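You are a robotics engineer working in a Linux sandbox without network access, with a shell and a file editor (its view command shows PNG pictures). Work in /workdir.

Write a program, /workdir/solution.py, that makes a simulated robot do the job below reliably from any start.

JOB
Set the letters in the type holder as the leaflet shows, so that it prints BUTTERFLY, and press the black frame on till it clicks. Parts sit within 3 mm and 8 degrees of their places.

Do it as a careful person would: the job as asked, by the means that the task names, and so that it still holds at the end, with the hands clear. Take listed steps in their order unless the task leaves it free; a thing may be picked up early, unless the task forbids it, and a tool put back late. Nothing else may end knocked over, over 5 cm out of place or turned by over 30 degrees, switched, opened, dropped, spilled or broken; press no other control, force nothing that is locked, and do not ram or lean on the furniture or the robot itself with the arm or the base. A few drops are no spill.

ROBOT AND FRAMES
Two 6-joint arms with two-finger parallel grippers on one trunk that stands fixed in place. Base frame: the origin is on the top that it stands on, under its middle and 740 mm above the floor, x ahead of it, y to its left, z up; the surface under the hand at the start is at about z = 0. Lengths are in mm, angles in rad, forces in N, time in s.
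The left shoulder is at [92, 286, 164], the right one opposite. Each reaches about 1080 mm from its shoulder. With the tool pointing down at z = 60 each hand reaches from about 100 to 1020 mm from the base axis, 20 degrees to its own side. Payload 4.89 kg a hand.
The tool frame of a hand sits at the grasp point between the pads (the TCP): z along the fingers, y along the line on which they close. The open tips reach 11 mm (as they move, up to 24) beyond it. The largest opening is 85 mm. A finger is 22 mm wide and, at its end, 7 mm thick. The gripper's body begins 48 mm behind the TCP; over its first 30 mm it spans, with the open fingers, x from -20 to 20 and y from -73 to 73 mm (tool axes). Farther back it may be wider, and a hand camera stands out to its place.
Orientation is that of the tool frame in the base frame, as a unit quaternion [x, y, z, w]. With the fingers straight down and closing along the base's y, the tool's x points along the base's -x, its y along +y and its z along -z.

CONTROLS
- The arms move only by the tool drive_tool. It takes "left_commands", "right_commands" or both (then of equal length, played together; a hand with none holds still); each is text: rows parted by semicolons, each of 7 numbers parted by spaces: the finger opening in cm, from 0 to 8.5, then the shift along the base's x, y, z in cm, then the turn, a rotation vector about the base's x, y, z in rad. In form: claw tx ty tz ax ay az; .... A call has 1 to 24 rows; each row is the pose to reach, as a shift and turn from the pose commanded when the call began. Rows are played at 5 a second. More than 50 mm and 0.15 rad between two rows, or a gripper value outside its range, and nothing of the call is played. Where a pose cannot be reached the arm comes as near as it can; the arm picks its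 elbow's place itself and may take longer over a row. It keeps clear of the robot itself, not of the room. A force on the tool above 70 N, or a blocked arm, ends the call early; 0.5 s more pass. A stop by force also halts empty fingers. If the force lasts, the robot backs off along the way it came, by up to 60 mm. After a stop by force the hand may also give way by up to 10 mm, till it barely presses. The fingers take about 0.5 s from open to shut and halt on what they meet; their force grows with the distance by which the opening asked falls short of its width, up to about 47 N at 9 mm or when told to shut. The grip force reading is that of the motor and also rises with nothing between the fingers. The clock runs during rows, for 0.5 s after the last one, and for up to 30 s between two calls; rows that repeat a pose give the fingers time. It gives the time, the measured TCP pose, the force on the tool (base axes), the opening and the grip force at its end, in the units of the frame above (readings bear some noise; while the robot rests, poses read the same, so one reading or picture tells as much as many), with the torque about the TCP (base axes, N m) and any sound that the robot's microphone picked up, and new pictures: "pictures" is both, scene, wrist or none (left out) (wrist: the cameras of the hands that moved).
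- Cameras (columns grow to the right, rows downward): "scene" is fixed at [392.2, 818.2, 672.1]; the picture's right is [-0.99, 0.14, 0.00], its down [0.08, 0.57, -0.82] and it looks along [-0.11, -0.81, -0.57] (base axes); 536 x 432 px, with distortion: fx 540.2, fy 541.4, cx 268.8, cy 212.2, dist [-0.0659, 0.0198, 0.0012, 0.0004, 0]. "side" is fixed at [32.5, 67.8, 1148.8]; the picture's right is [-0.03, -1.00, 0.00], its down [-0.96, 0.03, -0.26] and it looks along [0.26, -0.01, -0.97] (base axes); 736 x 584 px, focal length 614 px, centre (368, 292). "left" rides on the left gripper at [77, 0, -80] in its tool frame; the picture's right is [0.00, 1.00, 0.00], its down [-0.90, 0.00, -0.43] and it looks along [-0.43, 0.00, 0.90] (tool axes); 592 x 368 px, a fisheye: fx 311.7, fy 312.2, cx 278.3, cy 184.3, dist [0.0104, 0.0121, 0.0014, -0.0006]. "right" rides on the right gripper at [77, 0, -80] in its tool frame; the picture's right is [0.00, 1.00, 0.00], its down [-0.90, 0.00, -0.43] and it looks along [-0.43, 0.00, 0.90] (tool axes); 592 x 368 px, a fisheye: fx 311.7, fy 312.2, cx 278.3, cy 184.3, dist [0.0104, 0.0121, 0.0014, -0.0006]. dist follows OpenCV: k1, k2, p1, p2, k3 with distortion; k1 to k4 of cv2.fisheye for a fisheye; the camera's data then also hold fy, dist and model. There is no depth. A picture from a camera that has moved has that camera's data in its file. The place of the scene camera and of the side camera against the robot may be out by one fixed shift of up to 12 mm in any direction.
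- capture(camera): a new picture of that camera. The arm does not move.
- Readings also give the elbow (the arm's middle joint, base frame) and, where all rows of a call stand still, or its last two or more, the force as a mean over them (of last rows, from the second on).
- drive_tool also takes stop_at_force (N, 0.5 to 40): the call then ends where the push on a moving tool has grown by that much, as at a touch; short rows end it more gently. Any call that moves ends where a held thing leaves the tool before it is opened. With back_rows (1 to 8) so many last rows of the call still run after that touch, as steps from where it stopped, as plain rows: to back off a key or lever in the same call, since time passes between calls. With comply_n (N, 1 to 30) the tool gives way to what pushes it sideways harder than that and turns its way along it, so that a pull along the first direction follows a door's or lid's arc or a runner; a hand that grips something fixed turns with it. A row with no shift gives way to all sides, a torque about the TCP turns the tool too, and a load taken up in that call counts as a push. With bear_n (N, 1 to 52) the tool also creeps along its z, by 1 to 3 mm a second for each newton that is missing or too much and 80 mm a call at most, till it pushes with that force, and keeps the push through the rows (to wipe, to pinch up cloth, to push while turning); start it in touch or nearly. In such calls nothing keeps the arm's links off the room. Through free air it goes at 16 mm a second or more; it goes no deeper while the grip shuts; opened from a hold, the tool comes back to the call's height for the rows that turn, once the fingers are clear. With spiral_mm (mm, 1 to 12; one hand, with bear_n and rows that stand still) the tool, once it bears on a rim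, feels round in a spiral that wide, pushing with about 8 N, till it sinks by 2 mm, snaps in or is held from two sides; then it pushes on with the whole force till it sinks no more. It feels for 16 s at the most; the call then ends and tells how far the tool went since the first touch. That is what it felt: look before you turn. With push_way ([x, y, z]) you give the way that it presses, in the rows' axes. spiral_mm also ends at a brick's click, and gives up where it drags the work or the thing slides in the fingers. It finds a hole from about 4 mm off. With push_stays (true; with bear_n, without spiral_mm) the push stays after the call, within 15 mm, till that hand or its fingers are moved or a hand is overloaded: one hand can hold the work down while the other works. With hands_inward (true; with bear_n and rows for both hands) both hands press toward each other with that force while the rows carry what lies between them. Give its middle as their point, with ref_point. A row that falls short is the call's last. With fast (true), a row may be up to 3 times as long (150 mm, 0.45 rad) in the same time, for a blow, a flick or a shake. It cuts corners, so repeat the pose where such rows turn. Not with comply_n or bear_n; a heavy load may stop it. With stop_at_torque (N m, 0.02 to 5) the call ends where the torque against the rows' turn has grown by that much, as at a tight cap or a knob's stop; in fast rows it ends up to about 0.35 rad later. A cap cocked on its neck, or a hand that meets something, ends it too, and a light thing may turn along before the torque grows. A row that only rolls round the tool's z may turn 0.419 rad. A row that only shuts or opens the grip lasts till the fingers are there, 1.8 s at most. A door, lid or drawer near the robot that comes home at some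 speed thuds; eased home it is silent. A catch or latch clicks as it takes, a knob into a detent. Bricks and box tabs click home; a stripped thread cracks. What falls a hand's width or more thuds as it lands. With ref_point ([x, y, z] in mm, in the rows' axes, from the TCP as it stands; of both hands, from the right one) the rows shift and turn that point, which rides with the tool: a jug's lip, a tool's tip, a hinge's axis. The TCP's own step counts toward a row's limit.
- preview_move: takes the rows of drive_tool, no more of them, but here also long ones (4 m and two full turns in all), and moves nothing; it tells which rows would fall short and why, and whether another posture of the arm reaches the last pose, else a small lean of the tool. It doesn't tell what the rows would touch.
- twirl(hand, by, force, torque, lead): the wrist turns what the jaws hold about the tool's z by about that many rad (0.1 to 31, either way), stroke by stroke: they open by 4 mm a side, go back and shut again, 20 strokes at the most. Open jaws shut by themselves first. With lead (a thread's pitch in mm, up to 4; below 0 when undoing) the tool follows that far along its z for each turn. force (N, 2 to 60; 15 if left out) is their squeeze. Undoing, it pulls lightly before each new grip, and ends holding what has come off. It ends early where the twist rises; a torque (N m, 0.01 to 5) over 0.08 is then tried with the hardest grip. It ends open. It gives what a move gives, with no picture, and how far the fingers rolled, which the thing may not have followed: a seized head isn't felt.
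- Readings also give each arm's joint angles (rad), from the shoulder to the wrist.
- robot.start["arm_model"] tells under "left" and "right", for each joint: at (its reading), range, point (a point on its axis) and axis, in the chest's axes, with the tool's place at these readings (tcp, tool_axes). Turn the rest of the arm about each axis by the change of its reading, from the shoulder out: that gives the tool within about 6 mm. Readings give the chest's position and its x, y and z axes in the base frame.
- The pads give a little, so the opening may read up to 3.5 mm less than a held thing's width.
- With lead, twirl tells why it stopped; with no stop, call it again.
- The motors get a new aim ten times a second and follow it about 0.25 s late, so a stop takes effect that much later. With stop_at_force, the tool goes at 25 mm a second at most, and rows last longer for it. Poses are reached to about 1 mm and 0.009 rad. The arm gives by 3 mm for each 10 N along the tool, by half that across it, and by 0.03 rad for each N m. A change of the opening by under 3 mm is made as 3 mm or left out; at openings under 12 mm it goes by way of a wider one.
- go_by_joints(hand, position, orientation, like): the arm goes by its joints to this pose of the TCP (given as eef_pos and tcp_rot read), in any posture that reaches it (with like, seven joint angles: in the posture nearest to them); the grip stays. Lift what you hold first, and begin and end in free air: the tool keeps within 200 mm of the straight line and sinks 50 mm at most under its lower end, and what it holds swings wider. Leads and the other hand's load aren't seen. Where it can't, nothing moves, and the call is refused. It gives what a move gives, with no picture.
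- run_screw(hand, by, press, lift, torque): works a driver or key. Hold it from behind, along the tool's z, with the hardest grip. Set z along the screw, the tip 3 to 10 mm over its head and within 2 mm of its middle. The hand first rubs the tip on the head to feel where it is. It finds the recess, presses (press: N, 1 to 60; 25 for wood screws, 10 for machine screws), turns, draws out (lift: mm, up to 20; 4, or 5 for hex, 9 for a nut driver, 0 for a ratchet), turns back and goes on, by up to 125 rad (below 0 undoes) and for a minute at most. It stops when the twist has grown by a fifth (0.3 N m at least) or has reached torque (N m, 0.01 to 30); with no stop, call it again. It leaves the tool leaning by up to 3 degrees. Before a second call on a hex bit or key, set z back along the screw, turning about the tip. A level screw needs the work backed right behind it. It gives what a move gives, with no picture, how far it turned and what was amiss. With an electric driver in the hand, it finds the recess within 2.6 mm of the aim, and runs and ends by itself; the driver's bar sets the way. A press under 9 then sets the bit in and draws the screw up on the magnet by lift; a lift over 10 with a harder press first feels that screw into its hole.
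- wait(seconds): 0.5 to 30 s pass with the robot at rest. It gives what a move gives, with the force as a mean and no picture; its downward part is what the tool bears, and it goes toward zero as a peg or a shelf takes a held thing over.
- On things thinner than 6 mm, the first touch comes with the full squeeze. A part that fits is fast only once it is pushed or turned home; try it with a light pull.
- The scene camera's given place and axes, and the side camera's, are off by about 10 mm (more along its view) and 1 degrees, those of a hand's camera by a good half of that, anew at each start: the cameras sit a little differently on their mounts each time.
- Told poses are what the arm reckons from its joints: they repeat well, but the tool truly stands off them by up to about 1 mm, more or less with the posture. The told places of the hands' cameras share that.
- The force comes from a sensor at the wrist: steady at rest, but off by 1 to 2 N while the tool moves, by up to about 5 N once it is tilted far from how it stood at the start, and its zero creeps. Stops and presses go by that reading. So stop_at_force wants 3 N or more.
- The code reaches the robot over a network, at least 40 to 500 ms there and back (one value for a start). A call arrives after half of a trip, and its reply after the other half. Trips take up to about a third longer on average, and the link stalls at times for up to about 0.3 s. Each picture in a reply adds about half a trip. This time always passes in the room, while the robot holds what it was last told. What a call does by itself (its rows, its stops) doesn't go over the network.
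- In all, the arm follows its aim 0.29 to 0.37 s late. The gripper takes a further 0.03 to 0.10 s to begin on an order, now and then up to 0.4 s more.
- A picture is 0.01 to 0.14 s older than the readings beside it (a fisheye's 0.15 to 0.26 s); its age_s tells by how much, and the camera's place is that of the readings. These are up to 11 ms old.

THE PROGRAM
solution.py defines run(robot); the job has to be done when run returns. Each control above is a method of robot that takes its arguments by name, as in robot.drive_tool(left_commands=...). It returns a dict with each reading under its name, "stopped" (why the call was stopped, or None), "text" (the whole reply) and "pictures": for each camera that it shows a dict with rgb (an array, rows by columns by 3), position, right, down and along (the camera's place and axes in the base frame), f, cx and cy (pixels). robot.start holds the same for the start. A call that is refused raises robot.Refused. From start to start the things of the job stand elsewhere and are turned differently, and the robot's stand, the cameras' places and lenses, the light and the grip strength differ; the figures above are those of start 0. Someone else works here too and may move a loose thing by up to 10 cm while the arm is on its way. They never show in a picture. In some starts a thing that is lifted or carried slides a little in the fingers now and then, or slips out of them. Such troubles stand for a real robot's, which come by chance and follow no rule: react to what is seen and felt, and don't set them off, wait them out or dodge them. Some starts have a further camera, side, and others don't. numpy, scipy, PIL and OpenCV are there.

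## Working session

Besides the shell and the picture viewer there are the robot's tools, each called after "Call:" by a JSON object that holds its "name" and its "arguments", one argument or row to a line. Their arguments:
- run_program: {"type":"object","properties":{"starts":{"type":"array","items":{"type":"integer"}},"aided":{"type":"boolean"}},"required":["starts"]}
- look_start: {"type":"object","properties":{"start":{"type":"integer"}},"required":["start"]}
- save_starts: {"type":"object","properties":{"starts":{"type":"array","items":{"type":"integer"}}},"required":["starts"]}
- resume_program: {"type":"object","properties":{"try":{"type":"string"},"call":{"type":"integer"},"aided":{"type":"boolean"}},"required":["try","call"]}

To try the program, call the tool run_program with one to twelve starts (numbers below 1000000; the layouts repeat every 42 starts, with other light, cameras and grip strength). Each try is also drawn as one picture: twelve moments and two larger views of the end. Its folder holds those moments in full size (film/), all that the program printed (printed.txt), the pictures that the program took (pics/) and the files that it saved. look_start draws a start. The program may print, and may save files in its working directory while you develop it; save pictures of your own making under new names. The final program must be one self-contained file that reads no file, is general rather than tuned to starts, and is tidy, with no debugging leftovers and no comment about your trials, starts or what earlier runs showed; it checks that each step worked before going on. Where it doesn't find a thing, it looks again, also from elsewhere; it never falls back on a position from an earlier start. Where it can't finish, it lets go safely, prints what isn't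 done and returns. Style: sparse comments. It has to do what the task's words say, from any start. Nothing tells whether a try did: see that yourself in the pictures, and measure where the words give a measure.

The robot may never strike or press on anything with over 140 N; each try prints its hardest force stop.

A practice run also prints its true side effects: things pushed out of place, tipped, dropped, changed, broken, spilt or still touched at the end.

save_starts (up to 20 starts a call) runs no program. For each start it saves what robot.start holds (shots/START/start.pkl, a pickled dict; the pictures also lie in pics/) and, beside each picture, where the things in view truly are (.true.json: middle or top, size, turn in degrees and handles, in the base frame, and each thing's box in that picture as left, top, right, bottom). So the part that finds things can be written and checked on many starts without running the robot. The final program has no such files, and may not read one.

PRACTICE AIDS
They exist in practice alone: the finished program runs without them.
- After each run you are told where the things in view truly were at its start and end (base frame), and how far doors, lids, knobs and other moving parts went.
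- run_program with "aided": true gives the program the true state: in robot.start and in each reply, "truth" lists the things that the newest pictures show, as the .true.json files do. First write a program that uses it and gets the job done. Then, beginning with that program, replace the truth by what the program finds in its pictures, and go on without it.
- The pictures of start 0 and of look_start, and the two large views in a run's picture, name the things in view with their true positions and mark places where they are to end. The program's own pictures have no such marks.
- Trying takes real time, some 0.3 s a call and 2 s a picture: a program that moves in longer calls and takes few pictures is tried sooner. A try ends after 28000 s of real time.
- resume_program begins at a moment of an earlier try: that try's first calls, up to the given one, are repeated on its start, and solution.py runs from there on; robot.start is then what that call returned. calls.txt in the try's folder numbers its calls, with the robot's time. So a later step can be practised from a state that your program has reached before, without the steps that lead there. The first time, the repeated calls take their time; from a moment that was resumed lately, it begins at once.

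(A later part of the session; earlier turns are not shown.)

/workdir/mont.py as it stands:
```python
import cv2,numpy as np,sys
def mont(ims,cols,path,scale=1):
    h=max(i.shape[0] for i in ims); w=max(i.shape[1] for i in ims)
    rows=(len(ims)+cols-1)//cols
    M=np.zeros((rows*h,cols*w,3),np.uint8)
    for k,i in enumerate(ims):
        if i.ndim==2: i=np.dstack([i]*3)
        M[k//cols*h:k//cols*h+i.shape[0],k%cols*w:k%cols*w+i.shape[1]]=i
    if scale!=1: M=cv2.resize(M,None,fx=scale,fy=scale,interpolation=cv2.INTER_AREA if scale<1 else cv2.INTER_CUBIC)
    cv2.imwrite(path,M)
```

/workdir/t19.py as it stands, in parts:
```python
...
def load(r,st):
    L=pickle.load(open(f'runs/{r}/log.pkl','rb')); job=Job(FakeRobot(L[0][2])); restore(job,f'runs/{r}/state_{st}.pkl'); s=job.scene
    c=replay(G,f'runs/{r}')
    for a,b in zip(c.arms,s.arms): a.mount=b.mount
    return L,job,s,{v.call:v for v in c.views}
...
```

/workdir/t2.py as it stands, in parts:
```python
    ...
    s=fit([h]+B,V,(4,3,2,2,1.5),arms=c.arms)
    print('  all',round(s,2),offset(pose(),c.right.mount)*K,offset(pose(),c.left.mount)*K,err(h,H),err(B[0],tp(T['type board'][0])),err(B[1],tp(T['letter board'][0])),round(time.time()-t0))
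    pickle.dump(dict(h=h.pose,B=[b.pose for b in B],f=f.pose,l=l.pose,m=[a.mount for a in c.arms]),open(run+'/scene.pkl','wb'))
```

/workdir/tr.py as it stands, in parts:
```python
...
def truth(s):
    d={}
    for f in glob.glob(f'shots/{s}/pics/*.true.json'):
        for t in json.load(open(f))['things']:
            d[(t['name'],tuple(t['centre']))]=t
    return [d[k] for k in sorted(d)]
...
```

```bash
cd /workdir; cat src/i_stamps.py; cat dev_log.py dev.py t19.py nn.sh; nproc
```

```text
# ---------------------------------------------------------------- finding and reading the stamps

STEM, BOWL = [(-4.1, -7), (-4.1, 7)], [(-4.1, 5.6), (1.4, 5.6), (3.1, 4.8), (3.8, 2.7), (3, 0.4), (1.3, -0.6), (-4.1, -0.6)]
STROKES = {
    'A': [[(-4.4, -7), (0, 6.8), (4.4, -7)], [(-2.6, -2.3), (2.6, -2.3)]],
    'B': [STEM, [(-4.1, 5.6), (1.3, 5.6), (2.9, 4.9), (3.5, 3.2), (2.8, 1.3), (1.2, 0.4), (-4.1, 0.4)],
          [(1.2, 0.4), (3.3, -0.7), (4.1, -2.7), (3.3, -4.8), (1.4, -5.6), (-4.1, -5.6)]],
    'E': [STEM, [(-4.1, 5.6), (6, 5.6)], [(-4.1, 0.3), (3.6, 0.3)], [(-4.1, -5.6), (6, -5.6)]],
    'F': [STEM, [(-4.1, 5.6), (6, 5.6)], [(-4.1, -0.2), (3.6, -0.2)]],
    'L': [STEM, [(-4.1, -5.6), (6, -5.6)]],
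    'P': [STEM, [(-4.1, 5.6), (1.4, 5.6), (3.3, 4.7), (4.1, 2.4), (3.2, -0.1), (1.3, -1), (-4.1, -1)]],
    'R': [STEM, BOWL, [(0.7, -0.8), (4.2, -7)]],
    'T': [[(0, -7), (0, 5.6)], [(-6, 5.6), (6, 5.6)]],
    'U': [[(-4.1, 7), (-4.1, -2), (-3.2, -4.4), (-1.2, -5.6), (1.2, -5.6), (3.2, -4.4), (4.1, -2), (4.1, 7)]],
    'V': [[(-4.4, 7), (0, -6.8), (4.4, 7)]],
    'Y': [[(-4.4, 7), (0, -0.6), (4.4, 7)], [(0, -0.6), (0, -7)]]}
LETTERS = sorted(STROKES)
FACE_GRID = grid(np.linspace(-7.6, 7.6, 39), np.linspace(-9.2, 9.2, 47), [0])
# Where a letter reads the right way round: the rubber face, seen from within, and the label on the front.
FACES = [(pose([0, 0, 15], np.diag([-1, 1, 1])), 1), (pose([0, -9, 5.7], np.column_stack([X, Z, -Y])), 0.76)]
HALF_TURN = turn(Z, np.pi)


def ink(strokes):
    """Distance from a letter's outline over FACE_GRID; below zero on the letter."""
    beside = np.min([segment_distance(np.array([*a, 0.]), np.array([*b, 0.]), FACE_GRID, FACE_GRID + 1e-3)
                     for stroke in strokes for a, b in zip(stroke, stroke[1:])], 0) - 1.03
    return np.maximum(beside, (abs(FACE_GRID[:, :2]) - [5.2, 6.6]).max(1)).reshape(39, 47).astype(np.float32)


def lettered(distance):
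    """The shape of a stamp with the edges of its letter."""
    outward = np.dstack([*np.gradient(distance, 0.4), 0 * distance]).reshape(-1, 3)
    on = np.flatnonzero((abs(distance.ravel()) < 0.2) & (norm(outward, axis=1) > 0.95))[::5]
    points = apply(FACES[0][0], FACE_GRID[on] - distance.reshape(-1, 1)[on] * outward[on])
    return Shape([STAMP.edges, np.hstack([points, np.cross(Z, outward[on] * [-1, 1, 1]), np.tile(DARK, (len(on), 1))])], STAMP.boxes)


GLYPHS = [blur(np.clip(ink(STROKES[letter]), -0.2, 0.2), 1.3)[4:-4, 4:-4] for letter in LETTERS]
LETTERED = {letter: lettered(ink(STROKES[letter])) for letter in LETTERS}


def read_letter(T, views, boxes):
    """How like each letter a stamp at pose T looks."""
    likeness, total = np.zeros(len(LETTERS)), 0
    for view, (face, scale) in itertools.product(views, FACES):
        points, eye = apply(T @ face, scale * FACE_GRID), apply(inv(T @ face), view.eye)
        detail = scale * view.focal[0] * eye[2] / dot(eye, eye)
        if eye[2] > 0.3 * norm(eye) and view.shows(points.reshape(39, 47, 3)[6::13, 7::16], boxes).all():
            patch = sample(view.tone, view.project(points).reshape(39, 47, 2)) @ np.float32([0.5, 0.35, 0.15])
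            likeness += detail ** 3 * np.array([cv2.matchTemplate(patch, g, cv2.TM_CCOEFF_NORMED).max() for g in GLYPHS])
            total += detail ** 3
    return likeness / max(total, 0.1)


PLAIN = np.vstack([grid([-7, 7], [-4.5, 0, 4.5], [-11, -2, 3, 8]), grid([-3, 3], [-12, 12], [-11]),
                   grid([-3, 3], [-7, 0, 7], [-15.5]), grid([-3, 3], [9], [-2, 3, 8])])


def resemblance(T, views, boxes):
    """How far the views bear out a stamp at pose T: edges where it has them, and plain wood between them."""
    hits, count, flaws = 0, 10, []
    body, rim = STAMP.boxes.grown(-0.25).at(T), apply(T, STAMP.edges[:, :3])
    for view in views:
        points, directions, colours = visible_edges(STAMP, T, view, boxes)
        miss, contrast = view.find_edges(*view.trace(points, directions), colours, 2)
        facing = rim[~body.hide(rim, view.eye)]
        hits += np.clip((contrast / view.noise - 1.5) / 2.5, 0, 1) @ np.exp(-miss ** 2)
        count += (2 * len(points) + len(facing)) / 3
        plain = apply(T, PLAIN)
        inner = norm(view.project(plain)[:, None] - view.project(facing), axis=-1).min(1) > 3.5
        plain = plain[inner & view.shows(plain, body + boxes)]
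        strength = sample(cv2.dilate(view.filtered()[1], disc(1)), view.project(plain))
        flaws += list(0.7 * np.maximum(strength - 0.05, 0) + 0.4 * (view.chroma(plain) @ [1, -1] < 0.15))
    return hits / count - sum(flaws) / (len(flaws) + 3)


class Stamp(Thing):
    def __init__(self, T, slack):
        super().__init__(STAMP, T, slack)
        self.letter, self.match, self.likeness, self.looks = None, 0, 0, 0

    def name(self, letter):
        self.letter, self.shape = letter, LETTERED.get(letter, STAMP)

    def flip(self):
        self.pose, self.expected = self.pose @ HALF_TURN, self.expected @ HALF_TURN

    def study(self, views, boxes):
        """Fit the pose, read the letter and with it tell the front from the back."""
        fit([self], views, (3, 2, 1.5), boxes)
        readings = np.array([read_letter(self.pose @ flip, views, boxes) for flip in (pose(), HALF_TURN)])
        flipped, best = np.unravel_index(np.argmax(readings), readings.shape)
        self.likeness = readings.max()
        if flipped:
            self.flip()
        if self.likeness > 0.72:
            self.name(LETTERS[best])
            fit([self], views, (2, 1.5), boxes)
        self.match = resemblance(self.pose, views, boxes)

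    @property
    def merit(self):
        return self.match + max(0, self.likeness - 0.65) - 0.04 * (self.slack is not LEVEL)

    def is_at(self, other, within=7):
        return norm(self.middle - other.middle) < within and self.pose[:3, 2] @ other.pose[:3, 2] > 0.85

    def inherit(self, earlier):
        """Keep what was learnt about the same stamp before."""
        self.failed, self.looks = earlier.failed, earlier.looks
        if earlier.letter and (not self.letter or self.likeness < min(0.8, earlier.likeness)):
            if self.pose[:3, 1] @ earlier.pose[:3, 1] < 0:
                self.flip()
            self.name(earlier.letter)
            self.likeness = earlier.likeness


RESTS = np.array([turn(Z, yaw) @ rest for rest, span in ((UPRIGHT, np.pi), (UPSIDE_DOWN, np.pi), (ON_BROAD_SIDE[0], 2 * np.pi),
                                                         (ON_NARROW_SIDE[0], 2 * np.pi)) for yaw in np.arange(0, span, np.pi / 15)])


def floors(cell, point):
    """The planes that a stamp near this point may rest on: the table, a board, or the slope over a board's edge."""
    around = grid(np.arange(-24, 25, 4), np.arange(-24, 25, 4), [0])
    around = around[norm(around, axis=1) < 25]
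    heights = cell.support(point + around)
    planes = [(pose([*point[:2], height]), LEVEL) for height in set(heights)]
    if len(planes) > 1:
        planes.append((pose([*point[:2], 4.3]) @ turn(unit(np.cross(heights @ around, Z)), 0.35), LOOSE))
    if cell.holder.boxes.distance(np.array([*point[:2], HOLDER_TOP])) < 8:
        planes += [(pose([*point[:2], height]), LOOSE) for height in (POCKET_FLOOR, HOLDER_TOP)]
    return planes


def views_of(point, views, boxes, most=4):
    around = point + grid([-8, 0, 8], [-8, 0, 8], [4])
    showing = [view for view in views if view.shows(around, boxes, 12).mean() > 0.65]
    showing.sort(key=lambda view: norm(view.eye - point))
    return [view for view in showing[:most] if norm(view.eye - point) < 1.7 * norm(showing[0].eye - point)]


def examine(cell, point, views, boxes, earlier=None):
    """The stamp that best explains what the views show near a point; in doubt, the one seen there earlier."""
    shifts = grid(np.arange(-12, 13, 1.5), np.arange(-12, 13, 1.5), [0])
    guesses = []
    for plane, slack in floors(cell, point):
        scores = search(STAMP, plane @ RESTS, shifts, views, 2)
        guesses += [(row.max(), pose(shifts[row.argmax()]) @ plane @ rest, slack) for row, rest in zip(scores, RESTS)]
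    stamps = []
    for _, T, slack in sorted(guesses, key=lambda guess: -guess[0]):
        if len(stamps) < 6 and not any(slack is s.slack and abs(place(T) - s.middle).max() < 3 and
                                       abs(T[:3, :3].T @ s.pose[:3, :3]).diagonal().min() > 0.95 and T[:3, 2] @ s.pose[:3, 2] > 0
                                       for s in stamps):
            stamps.append(Stamp(T, slack))
    if earlier:
        stamps.append(Stamp(earlier.pose, earlier.slack))
    for stamp in stamps:
        stamp.study(views, boxes)
        stamp.match -= 0.3 * (boxes.distance(stamp.middle) < 4)
    return max(stamps, key=lambda stamp: stamp.merit + 0.05 * bool(earlier and stamp.is_at(earlier, 3)))


def busy_spots(cell, centre, spread, views, boxes):
    """Points around which the views show many edges, the busiest first; and points that no view shows."""
    axes = [np.arange(c - s, c + s, 4) for c, s in zip(centre, spread)]
    points = grid(*axes, [16])
    points[:, 2] += cell.support(points)
    total, weight = np.zeros(len(points)), np.zeros(len(points))
    free = boxes.distance(points) > 5
    for view in views:
        distance = norm(points - view.eye, axis=1)
        near = free & (distance < 330)
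        near[near] = view.shows(points[near], boxes + view.fingers.grown(7), 12)
        total[near] += view.clutter(points[near], 15) * (200 / distance[near]) ** 3
        weight[near] += (200 / distance[near]) ** 3
    busy, spots = total / (weight + 0.05), []
    while busy.max() > 2.2:
        spots.append(points[busy.argmax()])
        busy[norm(points - spots[-1], axis=1) < 18] = 0
    return spots, points[free & (weight < 0.3)]


def find_stamps(cell, spots, views, boxes, earlier=None):
    """The stamps that the views show at these spots, apart from the known things in the boxes."""
    found = [examine(cell, earlier.middle, views, boxes, earlier)] if earlier else []
    for spot in spots:
        others = sum((stamp.boxes for stamp in found if stamp.merit > 0.6), boxes)
        some = views_of(spot, views, boxes)
        if some and others.distance(spot) > (5 if cell.holder.boxes.distance(spot) < 20 else 8):
            found.append(examine(cell, spot, some, others))
    kept = []
    merits = [stamp.merit + 0.08 * bool(earlier and stamp.is_at(earlier, 3)) for stamp in found]
    for merit, stamp in sorted(zip(merits, found), key=lambda pair: -pair[0]):
        if merit > 0.45 and sum((other.boxes for other in kept), boxes).distance(stamp.middle) > 6:
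            if stamp.boxes.gap_to(sum((other.boxes for other in kept), Boxes()), pose()[None]) > -2.5:
                kept.append(stamp)
    return kept



import pickle as _pk, time as _time, traceback as _tb
np.set_printoptions(suppress=True, precision=2, linewidth=200)
_notes = []; _tap = [None]
def note(*a):
    t = _tap[0]; clock = next((r['clock'] for _, _, r in t.log[::-1] if 'clock' in r), 0) if t else 0
    _notes.append('%d %.0fs ' % (len(t.log) - 1 if t else 0, clock) + ' '.join('%.2f' % x if isinstance(x, (float, np.floating)) else str(x) for x in a))
    open('notes.txt', 'w').write('\n'.join(_notes) + '\n')
def checkpoint(job, name):
    s = job.scene
    state = dict(things=[(type(t).__name__, next((k for k, v in globals().items() if v is t.shape), None), t.shape.boxes.poses, t.shape.boxes.halves,
                          {k: v for k, v in vars(t).items() if k != 'shape'}, t in s.seated, t is s.holder, t is s.frame, t is s.leaflet) for t in s.things],
                 unseen=s.unseen, mounts=[a.mount for a in s.arms], aims=[a.aim for a in s.arms], openings=[a.opening for a in s.arms], call=len(_tap[0].log) - 1)
    _pk.dump(state, open(f'state_{name}.pkl', 'wb'))
def restore(job, path):
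    s = job.scene; st = _pk.load(open(path, 'rb')); s.things = []
    for cls, shape, P, H, d, seated, holder, frame, leaflet in st['things']:
        t = object.__new__(globals()[cls]); t.failed = set(); vars(t).update(d)
        t.shape = globals()[shape] if shape and cls == 'Thing' else Shape([], Boxes(P, H))
        if cls == 'Stamp':
            t.name(t.letter); t.slack = LEVEL if (t.slack == LEVEL).all() else t.slack
        s.things.append(t)
        if seated: s.seated.append(t)
        if holder: s.holder = t
        if frame: s.frame = t
        if leaflet: s.leaflet = t
    s.unseen = st.get('unseen', s.unseen)
    for a, m, aim, o in zip(s.arms, st['mounts'], st['aims'], st['openings']): a.mount, a.aim, a.opening = m, aim, o
class _Tap:
    def __init__(s, r): s._r = r; s.log = [('start', {}, r.start)]
    def __getattr__(s, n):
        a = getattr(s._r, n)
        if n in ('start', 'Refused'): return a
        def f(*p, **k):
            rep = a(*p, **k); s.log.append((n, k, rep))
            if rep.get('stopped') and 'as much as was asked' not in rep['stopped']: note('STOP', rep['stopped'][:90])
            if rep.get('heard'): note('HEARD', rep['heard'])
            if 'out of reach' in rep.get('text', ''): note('SHORT', rep['text'].split('out of reach')[1][35:130])
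            return rep
        return f
_run = run
def run(robot):
    t = _tap[0] = _Tap(robot); t0 = _time.time()
    try: _run(t)
    except Exception: note(_tb.format_exc()); print(_tb.format_exc()[-400:])
    finally:
        _pk.dump(t.log, open('log.pkl', 'wb')); print('calls', len(t.log), 'real', round(_time.time() - t0), 'cpu', round(_time.process_time()))
import pickle, glob, sys, time, os
import numpy as np
np.set_printoptions(suppress=True, precision=2, linewidth=200)
from mont import mont
def source(parts):
    return ''.join(open(f).read() for p in parts for f in glob.glob(f'src/{p}_*.py'))
SURVEYS=sorted(glob.glob('runs/013_*')+glob.glob('runs/014_*'))
class FakeRobot:
    def __init__(s,start): s.start=start
def replay(G,run,upto=None):
    """Cell with the views of a logged run."""
    log=pickle.load(open(run+'/log.pkl','rb'))
    c=G['Cell'](FakeRobot(log[0][2]))
    c.views=[]
    for i,(n,k,r) in enumerate(log[1:upto],1):
        if 'left_eef_pos' in r:
            for a in c.arms: a.read(r)
        for a in c.arms:
            p=(r.get('pictures') or {}).get(a.side)
            if p is not None:
                v=G['View'](a,p,G['POLE']+a.links()[:5]+c.other(a).links()); v.call=i; c.views.append(v)
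    return c
def truths(run):
    T={}
    for t in pickle.load(open(run+'/truth.pkl','rb')): T.setdefault(t['name'],[]).append(t)
    return T
import cv2
def draw(v,uv,s=2,col=(0,0,255),im=None,r=8):
    if im is None: im=cv2.resize(v.rgb[:,:,::-1],None,fx=s,fy=s,interpolation=cv2.INTER_CUBIC)
    for p in uv: cv2.circle(im,tuple(np.round(((p+.5)*s-.5)*8).astype(int).tolist()),r,col,-1,cv2.LINE_AA,3)
    return im
def scene(G,run):
    c=replay(G,run); S=pickle.load(open(run+'/scene.pkl','rb'))
    for a,m in zip(c.arms,S['m']): a.mount=m; a.calibrated=True
    Th=G['Thing']
    c.holder=Th(G['HOLDER'],S['h']); c.frame=Th(G['FRAME'],S['f']); c.leaflet=Th(G['LEAFLET'],S['l']); c.boards=[Th(G['BOARD'],b) for b in S['B']]
    c.things=[c.holder,c.frame,c.leaflet]+c.boards
    return c
def stamps_of(run):
    out=[]
    for n,L in truths(run).items():
        if n.endswith(' stamp'):
            for t in L:
                if all(o['name']!=n or np.linalg.norm(np.subtract(o['centre'],t['centre']))>5 for o in out): out.append(t)
    return out
class End(BaseException): pass
class Replay:
    class Refused(Exception): pass
    def __init__(s,run,upto=None): s.log=pickle.load(open(run+'/log.pkl','rb'))[:upto]; s.start=s.log[0][2]; s.i=0
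    def __getattr__(s,n):
        def f(**k):
            s.i+=1
            if s.i>=len(s.log): raise End()
            if s.log[s.i][0]!=n: print('diverged',s.i); raise End()
            return s.log[s.i][2]
        return f
from dev import *
G={}; exec(source('abcdefgijk')+open('dev_log.py').read(),G); globals().update(G); G['note']=lambda *a:None
def load(r,st):
    L=pickle.load(open(f'runs/{r}/log.pkl','rb')); job=Job(FakeRobot(L[0][2])); restore(job,f'runs/{r}/state_{st}.pkl'); s=job.scene
    c=replay(G,f'runs/{r}')
    for a,b in zip(c.arms,s.arms): a.mount=b.mount
    return L,job,s,{v.call:v for v in c.views}
def crop(v,p,th=None,s=3,w=130):
    im=draw(v,v.project(visible_edges(th.shape,th.pose,v)[0]) if th else [],s,r=7)
    return cv2.getRectSubPix(im,(w*3,w*3),tuple(map(float,v.project(np.array(p,float))*s)))
if __name__=='__main__':
    ims=[]
    L,job,s,V=load('020_start85','s'); B=[t for t in s.stamps if t.letter=='B'][0]; print(B.merit,B.likeness)
    for i in 33,35:
        v=V[i]; s.discount_fixtures(v); e=examine(s,B.middle,[v],s.in_the_way([B]),B); print(i,e.merit,e.match,e.likeness,e.middle,tilt(e.pose)); ims.append(crop(v,B.middle,e))
    for i in range(36,46):
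        r=L[i][2]
        if 'left_eef_pos' in r: print(i,r['left_eef_pos'],r['left_force'],r['left_finger_gap'],str(r['stopped'])[:20])
    L,job,s,V=load('020_start86',7)
    v=V[max(k for k in V if k<=183)]; print(v.call); ims.append(crop(v,s.holder.middle+[0,30,30],s.holder,1.3))
    L,job,s,V=load('020_start87','s'); p=np.array([256,20,7.]); W=[v for k,v in V.items() if k<32]
    for v in W: s.discount_fixtures(v)
    boxes=s.in_the_way(s.stamps); some=views_of(p,W,boxes); print([v.call for v in some])
    e=examine(s,p,some,boxes); print(e.merit,e.middle,[(t.letter,t.middle.round().tolist(),round(float(t.merit),2)) for t in s.stamps if norm(t.middle-p)<90 or not t.letter])
    sp,_=busy_spots(s,s.holder.middle,(330,470),W,boxes); print([q for q in sp if norm(q-p)<50])
    ims+=[crop(v,p,e) for v in some[:1]]
    for k,v in V.items():
        if k>31 and k<108 and views_of(p,[v],Boxes()) and norm(v.eye-p)<300: print(k,round(float(examine(s,p,[v],boxes).merit),2),round(float(examine(s,np.array([206,28,7.]),[v],boxes).merit),2),end='; ')
    ims+=[crop(V[k],p) for k in (34,44) if k in V][:2]
    mont(ims,3,'v/a.png')
# brief notes of a run
grep -v -E "^[0-9]+ [0-9]+s (holder|hold|gap|seen|sits|down \(0, 0\) .* -?[0-3]\.[0-9 ]*\]$|put|press|frame 0)" runs/$1/notes.txt | sed 's/np.int64//; s/  */ /g' | cut -c1-${2:-150}
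2
```

View /workdir/start0/pics/000_side.png

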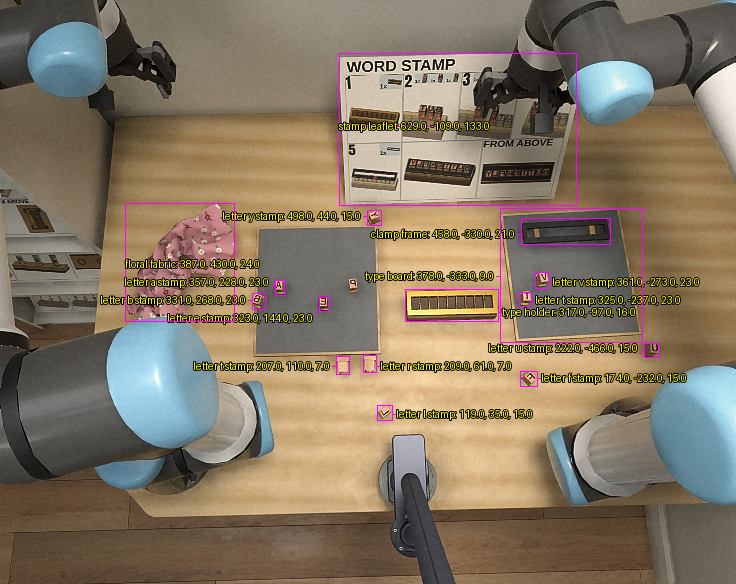

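```bash
cd /workdir; ls runs | tail -12; ls runs/020_start85; ls shots | wc -l; ls; bash nn.sh 020_start85 130 | grep -v search | tail -32
```

```text
015_start63
016_start0
016_start49
017_start0
018_start0
019_start0
020_start85
020_start86
020_start87
020_start89
020_start91
020_start92
calls.txt
film
film.png
log.pkl
notes.txt
pics
printed.txt
solution.py
state_0.pkl
state_1.pkl
state_2.pkl
state_3.pkl
state_4.pkl
state_5.pkl
state_6.pkl
state_7.pkl
state_8.pkl
state_s.pkl
46
build.sh
dev.py
dev_log.py
exp1.py
exp2.py
exp3.py
exp4.py
exp5.py
exp_base.py
fing.py
kin0.py
m1.py
mont.py
nn.sh
p1.py
p2.py
p3.py
p4.py
par.sh
pics
room.py
runs
shots
solution.py
src
start0
t1.py
t10.py
t11.py
t12.py
t13.py
t14.py
t15.py
t16.py
t17.py
t18.py
t19.py
t2.py
t3.py
t4.py
t5.py
t6.py
t7.py
t8.py
t9.py
t_plan.py
tr.py
tr2.py
v
vis0.py
x_frame.py
35 134s > B B [309.08 442.8 18.17] 22 ('left', 0.7, -1) False
41 146s trouble stopped in row 7 (left hand): the force on the tool changed by as much as was asked; the commanded pose now lies o
41 146s > B B [308.34 443.25 17.81] 23 ('left', 0.7, (164)) [510. 400. 15.5]
52 167s > B B [509.64 399.67 15.5 ] 0 ('left', 0.7, -1) False
62 190s down (0, 0) [0.27 0.07 9.24]
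65 194s down (-0.9, 0) [-0.51 0.4 1.37]
67 197s > U U [ 92.88 -207.45 15.52] 0 ('left', 0.7, -1) False
80 223s > T T [ 270.3 -115.3 23.44] 0 ('right', 0.7, -1) False
93 254s > T T [ 83.91 220.41 15.47] 0 ('right', 1.4, -1) False
107 288s > E E [362.8 276.4 23.46] 0 ('left', 0.7, -1) False
122 324s > R R [199.15 205.7 23.46] 0 ('right', 0.7, -1) False
128 343s STOP stopped in row 4 (right hand): the held thing left the tool; the commanded pose is now the
128 343s left 9.90
131 347s lost [259.8 86. 119.7]
139 379s > R R [189.58 150.15 10.89] 99 ('left', 0.7, (6141)) [150. 20. 15.5]
151 412s > R R [150.02 20.06 15.5 ] 0 ('left', 0.7, -1) False
161 434s down (0, 0) [0.12 0.26 8.01]
164 439s down (-0.9, 0) [ 0. -0.14 0.61]
166 442s > F F [143.17 -81.42 10.89] 99 ('right', 0.7, (6875)) [390. -40. 10.9]
178 478s > F F [389.84 -40.02 10.9 ] 99 ('right', 0.7, (4245)) [390. -40. 15.5]
189 508s > F F [390.3 -40.03 15.5 ] 0 ('right', 0.7, -1) False
201 537s > L L [205.69 300.39 23.47] 0 ('right', 0.7, -1) False
214 565s > Y Y [330.76 322.56 23.44] 0 ('right', 0.7, -1) False
227 598s > frame [ 392.44 -219.62 16.82] -1.61 ('right', 0.7, 0)
234 613s STOP stopped in row 2 (right hand): the held thing left the tool; the commanded pose is now the
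234 613s left 33.30
237 617s lost [266.6 51.8 119.5]
239 628s trouble no arm can take the frame
241 639s trouble no arm can take the frame
243 650s trouble no arm can take the frame
245 660s trouble no arm can take the frame
247 671s trouble no arm can take the frame
```

```bash
cd /workdir; ls runs/020_start85/pics | tail -8; sed -n 228,242p runs/020_start85/calls.txt | cut -c1-150; python3 - <<'E'
from dev import *
L=pickle.load(open('runs/020_start85/log.pkl','rb'))
ims=[]
for i in range(228,243):
    n,k,r=L[i]
    if 'right_eef_pos' in r: print(i,r['right_eef_pos'],r['right_finger_gap'],r['right_grip_force'],r['right_force'],str(r['stopped'])[:50])
    for s,p in (r.get('pictures') or {}).items(): ims.append(p['rgb'][:,:,::-1].copy()); print('  pic',i,s)
mont(ims[:4],2,'v/a.png')
E
```

```text
285_right.json
285_right.png
286_right.json
286_right.png
287_right.json
287_right.png
288_right.json
288_right.png
228 599.0 s preview_move
229 601.8 s drive_tool
230 604.7 s drive_tool
231 606.3 s drive_tool
232 609.0 s drive_tool
233 611.8 s drive_tool
234 613.4 s drive_tool
235 614.8 s drive_tool
236 616.4 s drive_tool
237 617.3 s drive_tool
238 619.8 s drive_tool
239 628.0 s drive_tool
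240 630.8 s drive_tool
241 638.8 s drive_tool
242 641.6 s drive_tool
229 [392.3, -219.3, 90.8] 54.4 0.0 [0.0, -0.4, 0.9] None
  pic 229 right
230 [391.8, -219.3, 40.8] 54.4 0.0 [1.0, 0.2, 0.9] None
231 [391.7, -219.3, 40.7] 41.9 42.9 [1.1, 0.0, 0.7] None
232 [392.0, -219.4, 90.7] 41.9 42.1 [0.0, -0.7, -1.0] None
233 [211.3, 52.1, 99.1] 41.9 42.6 [0.9, -0.6, 0.1] None
  pic 233 right
234 [266.7, 52.0, 98.8] 33.3 0.1 [0.4, 0.0, 0.0] stopped in row 2 (right hand): the held thing left
235 [266.7, 52.0, 98.8] 33.3 0.1 [0.0, 0.1, -0.2] None
236 [266.7, 52.0, 98.8] 54.1 0.0 [0.0, -0.6, -0.4] None
237 [266.6, 51.8, 119.5] 54.1 0.1 [0.5, -0.2, 0.0] None
238 [266.6, 3.6, 199.3] 85.1 0.1 [0.4, -0.7, -0.3] None
  pic 238 right
239 [344.2, 3.3, 108.1] 85.1 0.1 [0.9, -0.6, -0.2] None
  pic 239 right
240 [266.5, 3.3, 199.7] 85.1 0.1 [0.6, 0.0, -0.3] None
  pic 240 right
241 [344.0, 3.0, 108.9] 85.1 0.1 [0.5, -0.1, -0.5] None
  pic 241 right
242 [266.6, 2.9, 199.3] 85.1 0.1 [0.7, -0.5, -1.0] None
  pic 242 right
```

View /workdir/v/a.png

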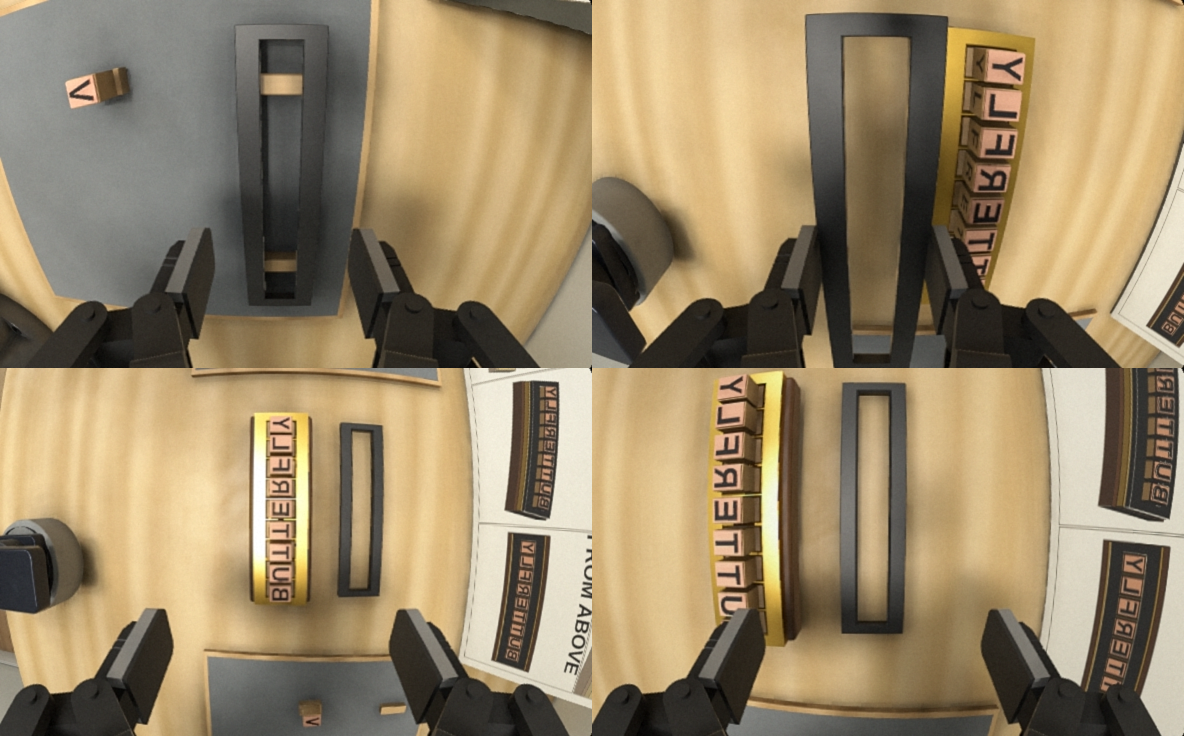

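```bash
cd /workdir; ls shots | tr '\n' ' '; cat t_plan.py; cat mont.py; cat par.sh; cat t14.py t15.py; ls shots/12 shots/12/pics
```

```text
0 1 10 11 12 13 14 15 16 17 18 19 2 20 21 22 23 24 25 26 27 28 29 3 30 31 32 33 34 35 36 37 38 39 4 40 41 42 43 44 45 5 6 7 8 9 import time,pickle,sys; t0=time.time()
exec(''.join(open(f'src/{f}.py').read() for f in 'a_geom b_arm c_view d_shapes e_cell f_grasp'.split()))
from tr import truth
print(len(GRIPS),time.time()-t0)
np.set_printoptions(suppress=True, precision=1, linewidth=200)
class R: pass
def yaw(t): return turn(Z,np.radians(t['yaw']))
def build(s):
    r=R(); r.start=pickle.load(open(f'shots/{s}/start.pkl','rb')); c=Cell(r)
    T=truth(s)+(truth(s+42) if s<4 else []); D={t['name']:t for t in T}; S={}
    def flat(t,z=0): return pose([*t['centre'][:2],z])@yaw(t)
    fr=D['clamp frame']; 
    h=np.array(D['type holder']['centre']) if 'type holder' in D else np.array([round((fr['centre'][0]-130-17)/50)*50+17,round((fr['centre'][1]+265-3)/50)*50+3,0])
    c.things+=[Thing(HOLDER,pose(h*[1,1,0])@turn(Z,-np.pi/2)),Thing(FRAME,flat(fr,17)),Thing(BOARD,flat(fr)@pose(-80*Y)@turn(Z,np.pi/2))]
    c.things.append(Thing(BOARD,flat(D['letter board'])@turn(Z,np.pi/2) if 'letter board' in D else pose(h*[1,1,0]+[40,255,0])))
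    c.things.append(Thing(LEAFLET,(flat(D['stamp leaflet'])@turn(Z,np.pi/2) if 'stamp leaflet' in D else pose(h*[1,1,0]+[310,0,0]))@pose(-96*X)))
    c.things+=[Thing(TABLE_END,pose(h*[1,0,0]+425*X)),Thing(TABLE_END,pose(h*[0,1,0]-665*Y)@turn(Z,-np.pi/2))]
    for t in T:
        if t['name'].startswith('letter') and t['name'].endswith('stamp'): S[t['name'],tuple(t['centre'])]=t
    stamps=[]
    for t in S.values():
        P=pose(t['centre'])@yaw(t); P[2,3]+=0.5*(t['tilt']==0)
        if t['tilt']==0: alts=[P]
        elif t['tilt']==90: alts=[P@turn(Y,a) for a in (np.pi/2,-np.pi/2)]
        elif t['tilt']==99: alts=[P@turn(X,a) for a in (1.72,-1.72)]
        else: alts=[P@turn(X,a*np.radians(t['tilt'])) for a in (1,-1)]
        st=Thing(STAMP,alts[0]); st.alts=alts; st.name=t['name'][7]; st.failed=set(); st.t=t; stamps.append(st)
    c.things+=stamps
    for a in c.arms: a.joints=parked()
    return c,stamps
if __name__=='__main__':
  for s in map(int,sys.argv[1:]) if sys.argv[1:] else range(42):
    c,stamps=build(s); P=Planner(c); out=[]; t0=time.time()
    for st in sorted([x for x in stamps if x.name not in 'apv'],key=lambda x:'buterfly'.index(x.name)):
        for T in st.alts:
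            st.pose=T; g=P.plan(st)
            tag=f"{st.name}({st.middle[0]:.0f},{st.middle[1]:.0f} T{st.t['tilt']})"
            if g is None: out.append(tag+':NONE')
            elif g.stand is not None: out.append(tag+f":{g.arm.side[0]}{g.name[1]} s{P.strain(g.arm,g.idle,st.pose@g.grip):.1f} {g.width}/{np.degrees(lean(st.pose@g.grip)):.0f}>{np.degrees(lean(g.stand@g.grip)):.0f}{'LIE' if tilt(g.stand)>1 else ''}")
        c.things.remove(st)
    print(s,f'{time.time()-t0:.1f}s',' '.join(out))
import cv2,numpy as np,sys
def mont(ims,cols,path,scale=1):
    h=max(i.shape[0] for i in ims); w=max(i.shape[1] for i in ims)
    rows=(len(ims)+cols-1)//cols
    M=np.zeros((rows*h,cols*w,3),np.uint8)
    for k,i in enumerate(ims):
        if i.ndim==2: i=np.dstack([i]*3)
        M[k//cols*h:k//cols*h+i.shape[0],k%cols*w:k%cols*w+i.shape[1]]=i
    if scale!=1: M=cv2.resize(M,None,fx=scale,fy=scale,interpolation=cv2.INTER_AREA if scale<1 else cv2.INTER_CUBIC)
    cv2.imwrite(path,M)
export OMP_NUM_THREADS=1 OPENBLAS_NUM_THREADS=1
f=$1; shift
python3 $f 0 "$@" > v/o0.txt 2>&1 &
python3 $f 1 "$@" > v/o1.txt 2>&1; wait; cat v/o0.txt v/o1.txt
from dev import *
G={}; exec(source('abcdefgij'),G); globals().update(G)
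part=int(sys.argv[1]); out=[]
crops=[]
def crop(v,s):
    uv=v.project(s.middle); im=cv2.getRectSubPix(v.rgb,(80,80),tuple(map(float,uv)))[:,:,::-1]
    crops.append((im,v.project(visible_edges(STAMP,s.pose,v)[0])-uv+39.5))
for run in SURVEYS[part::2]:
    c=scene(G,run); S=stamps_of(run); P=np.array([t['centre'] for t in S])
    boxes=c.holder.boxes+c.frame.boxes+c.leaflet.boxes
    near=[v for v in c.views if v.eye[2]<270]
    for v in near[::2]:
        Scene.discount_fixtures(c,v)
        spots,_=busy_spots(c,c.holder.middle,(250,430),[v],boxes)
        spots=[p for p in spots if norm(p-v.eye)<290 and norm(P-p,axis=1).min()>32 and views_of(p,[v],boxes)][:5]
        for p in spots:
            s=examine(c,p,[v],boxes); crop(v,s); out.append((run,v.call,"junk",s.middle,s.match,s.likeness,s.merit,0,tilt(s.pose),norm(p-v.eye),norm(P-s.middle,axis=1).min()))
    for t,p in zip(S,P):
        for v in near:
            if norm(p-v.eye)<290 and views_of(p,[v],boxes) and (t['tilt']>5 or hash((v.call,p[0]))%8==0):
                Scene.discount_fixtures(c,v)
                s=examine(c,p+[3,-2,0],[v],boxes); crop(v,s); out.append((run,v.call,t['name'][7],s.middle,s.match,s.likeness,s.merit,t['tilt'],tilt(s.pose),norm(p-v.eye),norm(s.middle-p),s.letter))
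pickle.dump([o+(None,)*(12-len(o))+(c,) for o,c in zip(out,crops)],open(f'v/d{part}.pkl','wb'))
from dev import *
D=pickle.load(open('v/d0.pkl','rb'))+pickle.load(open('v/d1.pkl','rb'))
J=[d for d in D if d[2]=='junk' and d[10]>20]
q=[0,5,25,50,75,95,100]
print('junk',len(J),np.percentile([d[6] for d in J],q))
for d in sorted(J,key=lambda d:-d[6])[:10]: print('  ',d[0][5:],d[1],d[3].round(),np.array(d[4:9]))
for name,f in ('up',lambda t:t<5),('tilt',lambda t:5<t<50),('broad',lambda t:80<t<95),('narrow',lambda t:t>=95):
    T=[d for d in D if d[2]!='junk' and f(d[7])]
    ok=[d for d in T if d[10]<3.5 and abs(np.degrees(d[8])-d[7])<8]
    print(name,len(T),len(ok),np.percentile([d[6] for d in ok],q) if ok else '', 'read',sum(d[11]==d[2].upper() for d in T),'wrong',sum(d[11] not in (None,d[2].upper()) for d in T))
    for d in [d for d in T if not any(d is o for o in ok)][:6]: print('  ',d[0][5:],d[1],d[2],d[3].round(),np.array(d[4:11]))

def tile(d):
    im=cv2.resize(d[12][0],None,fx=2,fy=2,interpolation=cv2.INTER_CUBIC); im=draw(None,d[12][1],2,im=im,r=5)
    return cv2.putText(im,'%.2f'%d[6],(2,14),0,.5,(255,255,255),1)
JJ=[]
for d in sorted(J,key=lambda d:-d[6]):
    if not any(o[0]==d[0] and np.linalg.norm(o[3]-d[3])<10 for o in JJ): JJ.append(d)
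T=sorted([d for d in D if d[2]!='junk' and d[7]>80],key=lambda d:d[6])
B=[d for d in D if d[2]!='junk' and not(d[10]<3.5 and abs(np.degrees(d[8])-d[7])<8)]
ims=[tile(d) for d in (JJ[:24]+T[:8]+B[::max(1,len(B)//8)][:8]+JJ[24:40])[:40]]
cv2.imwrite('v/a.png',np.vstack([np.hstack(ims[i:i+8]) for i in range(0,40,8)]))
shots/12:
pics
start.pkl

shots/12/pics:
000_left.json
000_left.png
000_left.true.json
000_right.json
000_right.png
000_right.true.json
000_scene.json
000_scene.png
000_scene.true.json
000_side.json
000_side.png
000_side.true.json
```

```bash
cd /workdir; cat tr.py; python3 - <<'E'
from dev import *
from tr import truth
import json,os
ims=[]
for s in range(46):
    T=truth(s); D={t['name']:t for t in T}
    f=[t for t in T if 'stamp' not in t['name'] and t['name'] not in('clamp frame','type holder','letter board','type board')]
    for t in f:
        d=min(np.linalg.norm(np.subtract(t['centre'],u['centre'])[:2]) for u in T if u['name'].endswith(' stamp'))
        if d<150 or 'fabric' not in t['name']: print(s,t['name'],t['centre'],t['size'],round(d),os.path.exists(f'shots/{s}/pics/000_side.png'))
for s in 12,30,17,1,43,3:
    p=f'shots/{s}/pics/000_scene.png'
    ims.append(cv2.imread(p))
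mont(ims,3,'v/a.png')
E
```

```text
import json,glob,pickle,sys
def truth(s):
    d={}
    for f in glob.glob(f'shots/{s}/pics/*.true.json'):
        for t in json.load(open(f))['things']:
            d[(t['name'],tuple(t['centre']))]=t
    return [d[k] for k in sorted(d)]
if __name__=='__main__':
    for s in map(int,sys.argv[1:]):
        st=pickle.load(open(f'shots/{s}/start.pkl','rb'))
        print('---',s,list(st['pictures']),st['left_eef_pos'],st['right_eef_pos'],st['chest position'])
        for t in truth(s):
            print('  ',t['name'],t['centre'],t.get('size') if 'letter' not in t['name'] or 'board' in t['name'] else '',t.get('yaw'),t.get('tilt'),t.get('foot_top_z'),{k:v for k,v in t.items() if k not in('name','centre','size','yaw','tilt','foot_top_z','box','corners','own_corners')})Traceback (most recent call last):
  File "<stdin>", line 10, in <module>
KeyError: 'size'
```

View /workdir/v/a.png

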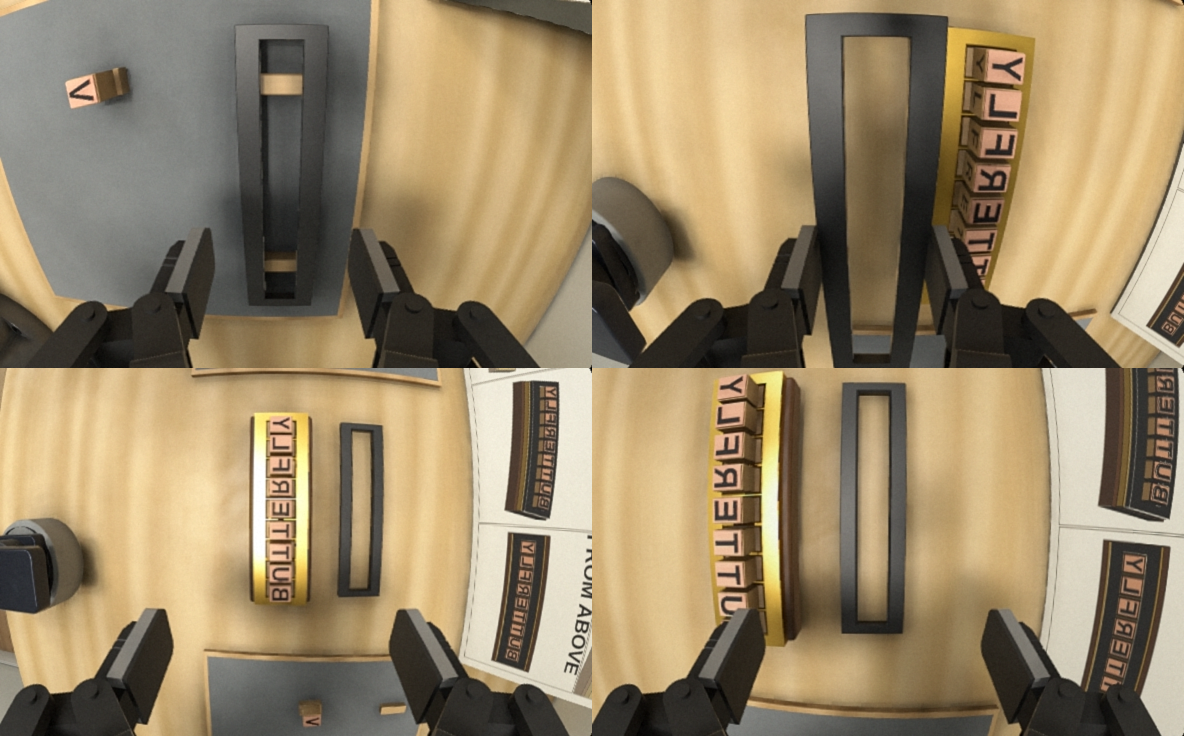

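```bash
cd /workdir; python3 - <<'E'
from dev import *
from tr import truth
import json,os
ims=[]; out=[]
for s in range(42):
    T=truth(s); D={t['name']:t for t in T}
    f=[t for t in T if 'stamp' not in t['name'] and t['name'] not in('clamp frame','type holder','letter board','type board')]
    for t in f:
        d,u=min((np.linalg.norm(np.subtract(t['centre'],u['centre'])[:2]),u['name'][7]) for u in T if u['name'].endswith(' stamp'))
        if d<150 or 'fabric' not in t['name']: out.append(f"{s} {t['name'][:6]} {np.round(t['centre']).astype(int).tolist()} {round(d)}{u}")
print('; '.join(out))
for s in 12,30,17,1,43,3:
    p=f'shots/{s}/pics/000_scene.png'
    ims.append(cv2.imread(p)[150:,:])
mont(ims,3,'v/a.png')
E
```

```text
1 floral [337, 580, 24] 139b; 2 floral [387, 530, 24] 148e; 10 floral [387, 530, 24] 143b; 12 floral [387, 430, 24] 113e; 17 floral [387, 430, 24] 129y; 18 floral [387, 580, 24] 142b; 22 floral [387, 430, 24] 148y; 27 floral [387, 430, 24] 139b; 30 floral [387, 530, 23] 119e
```

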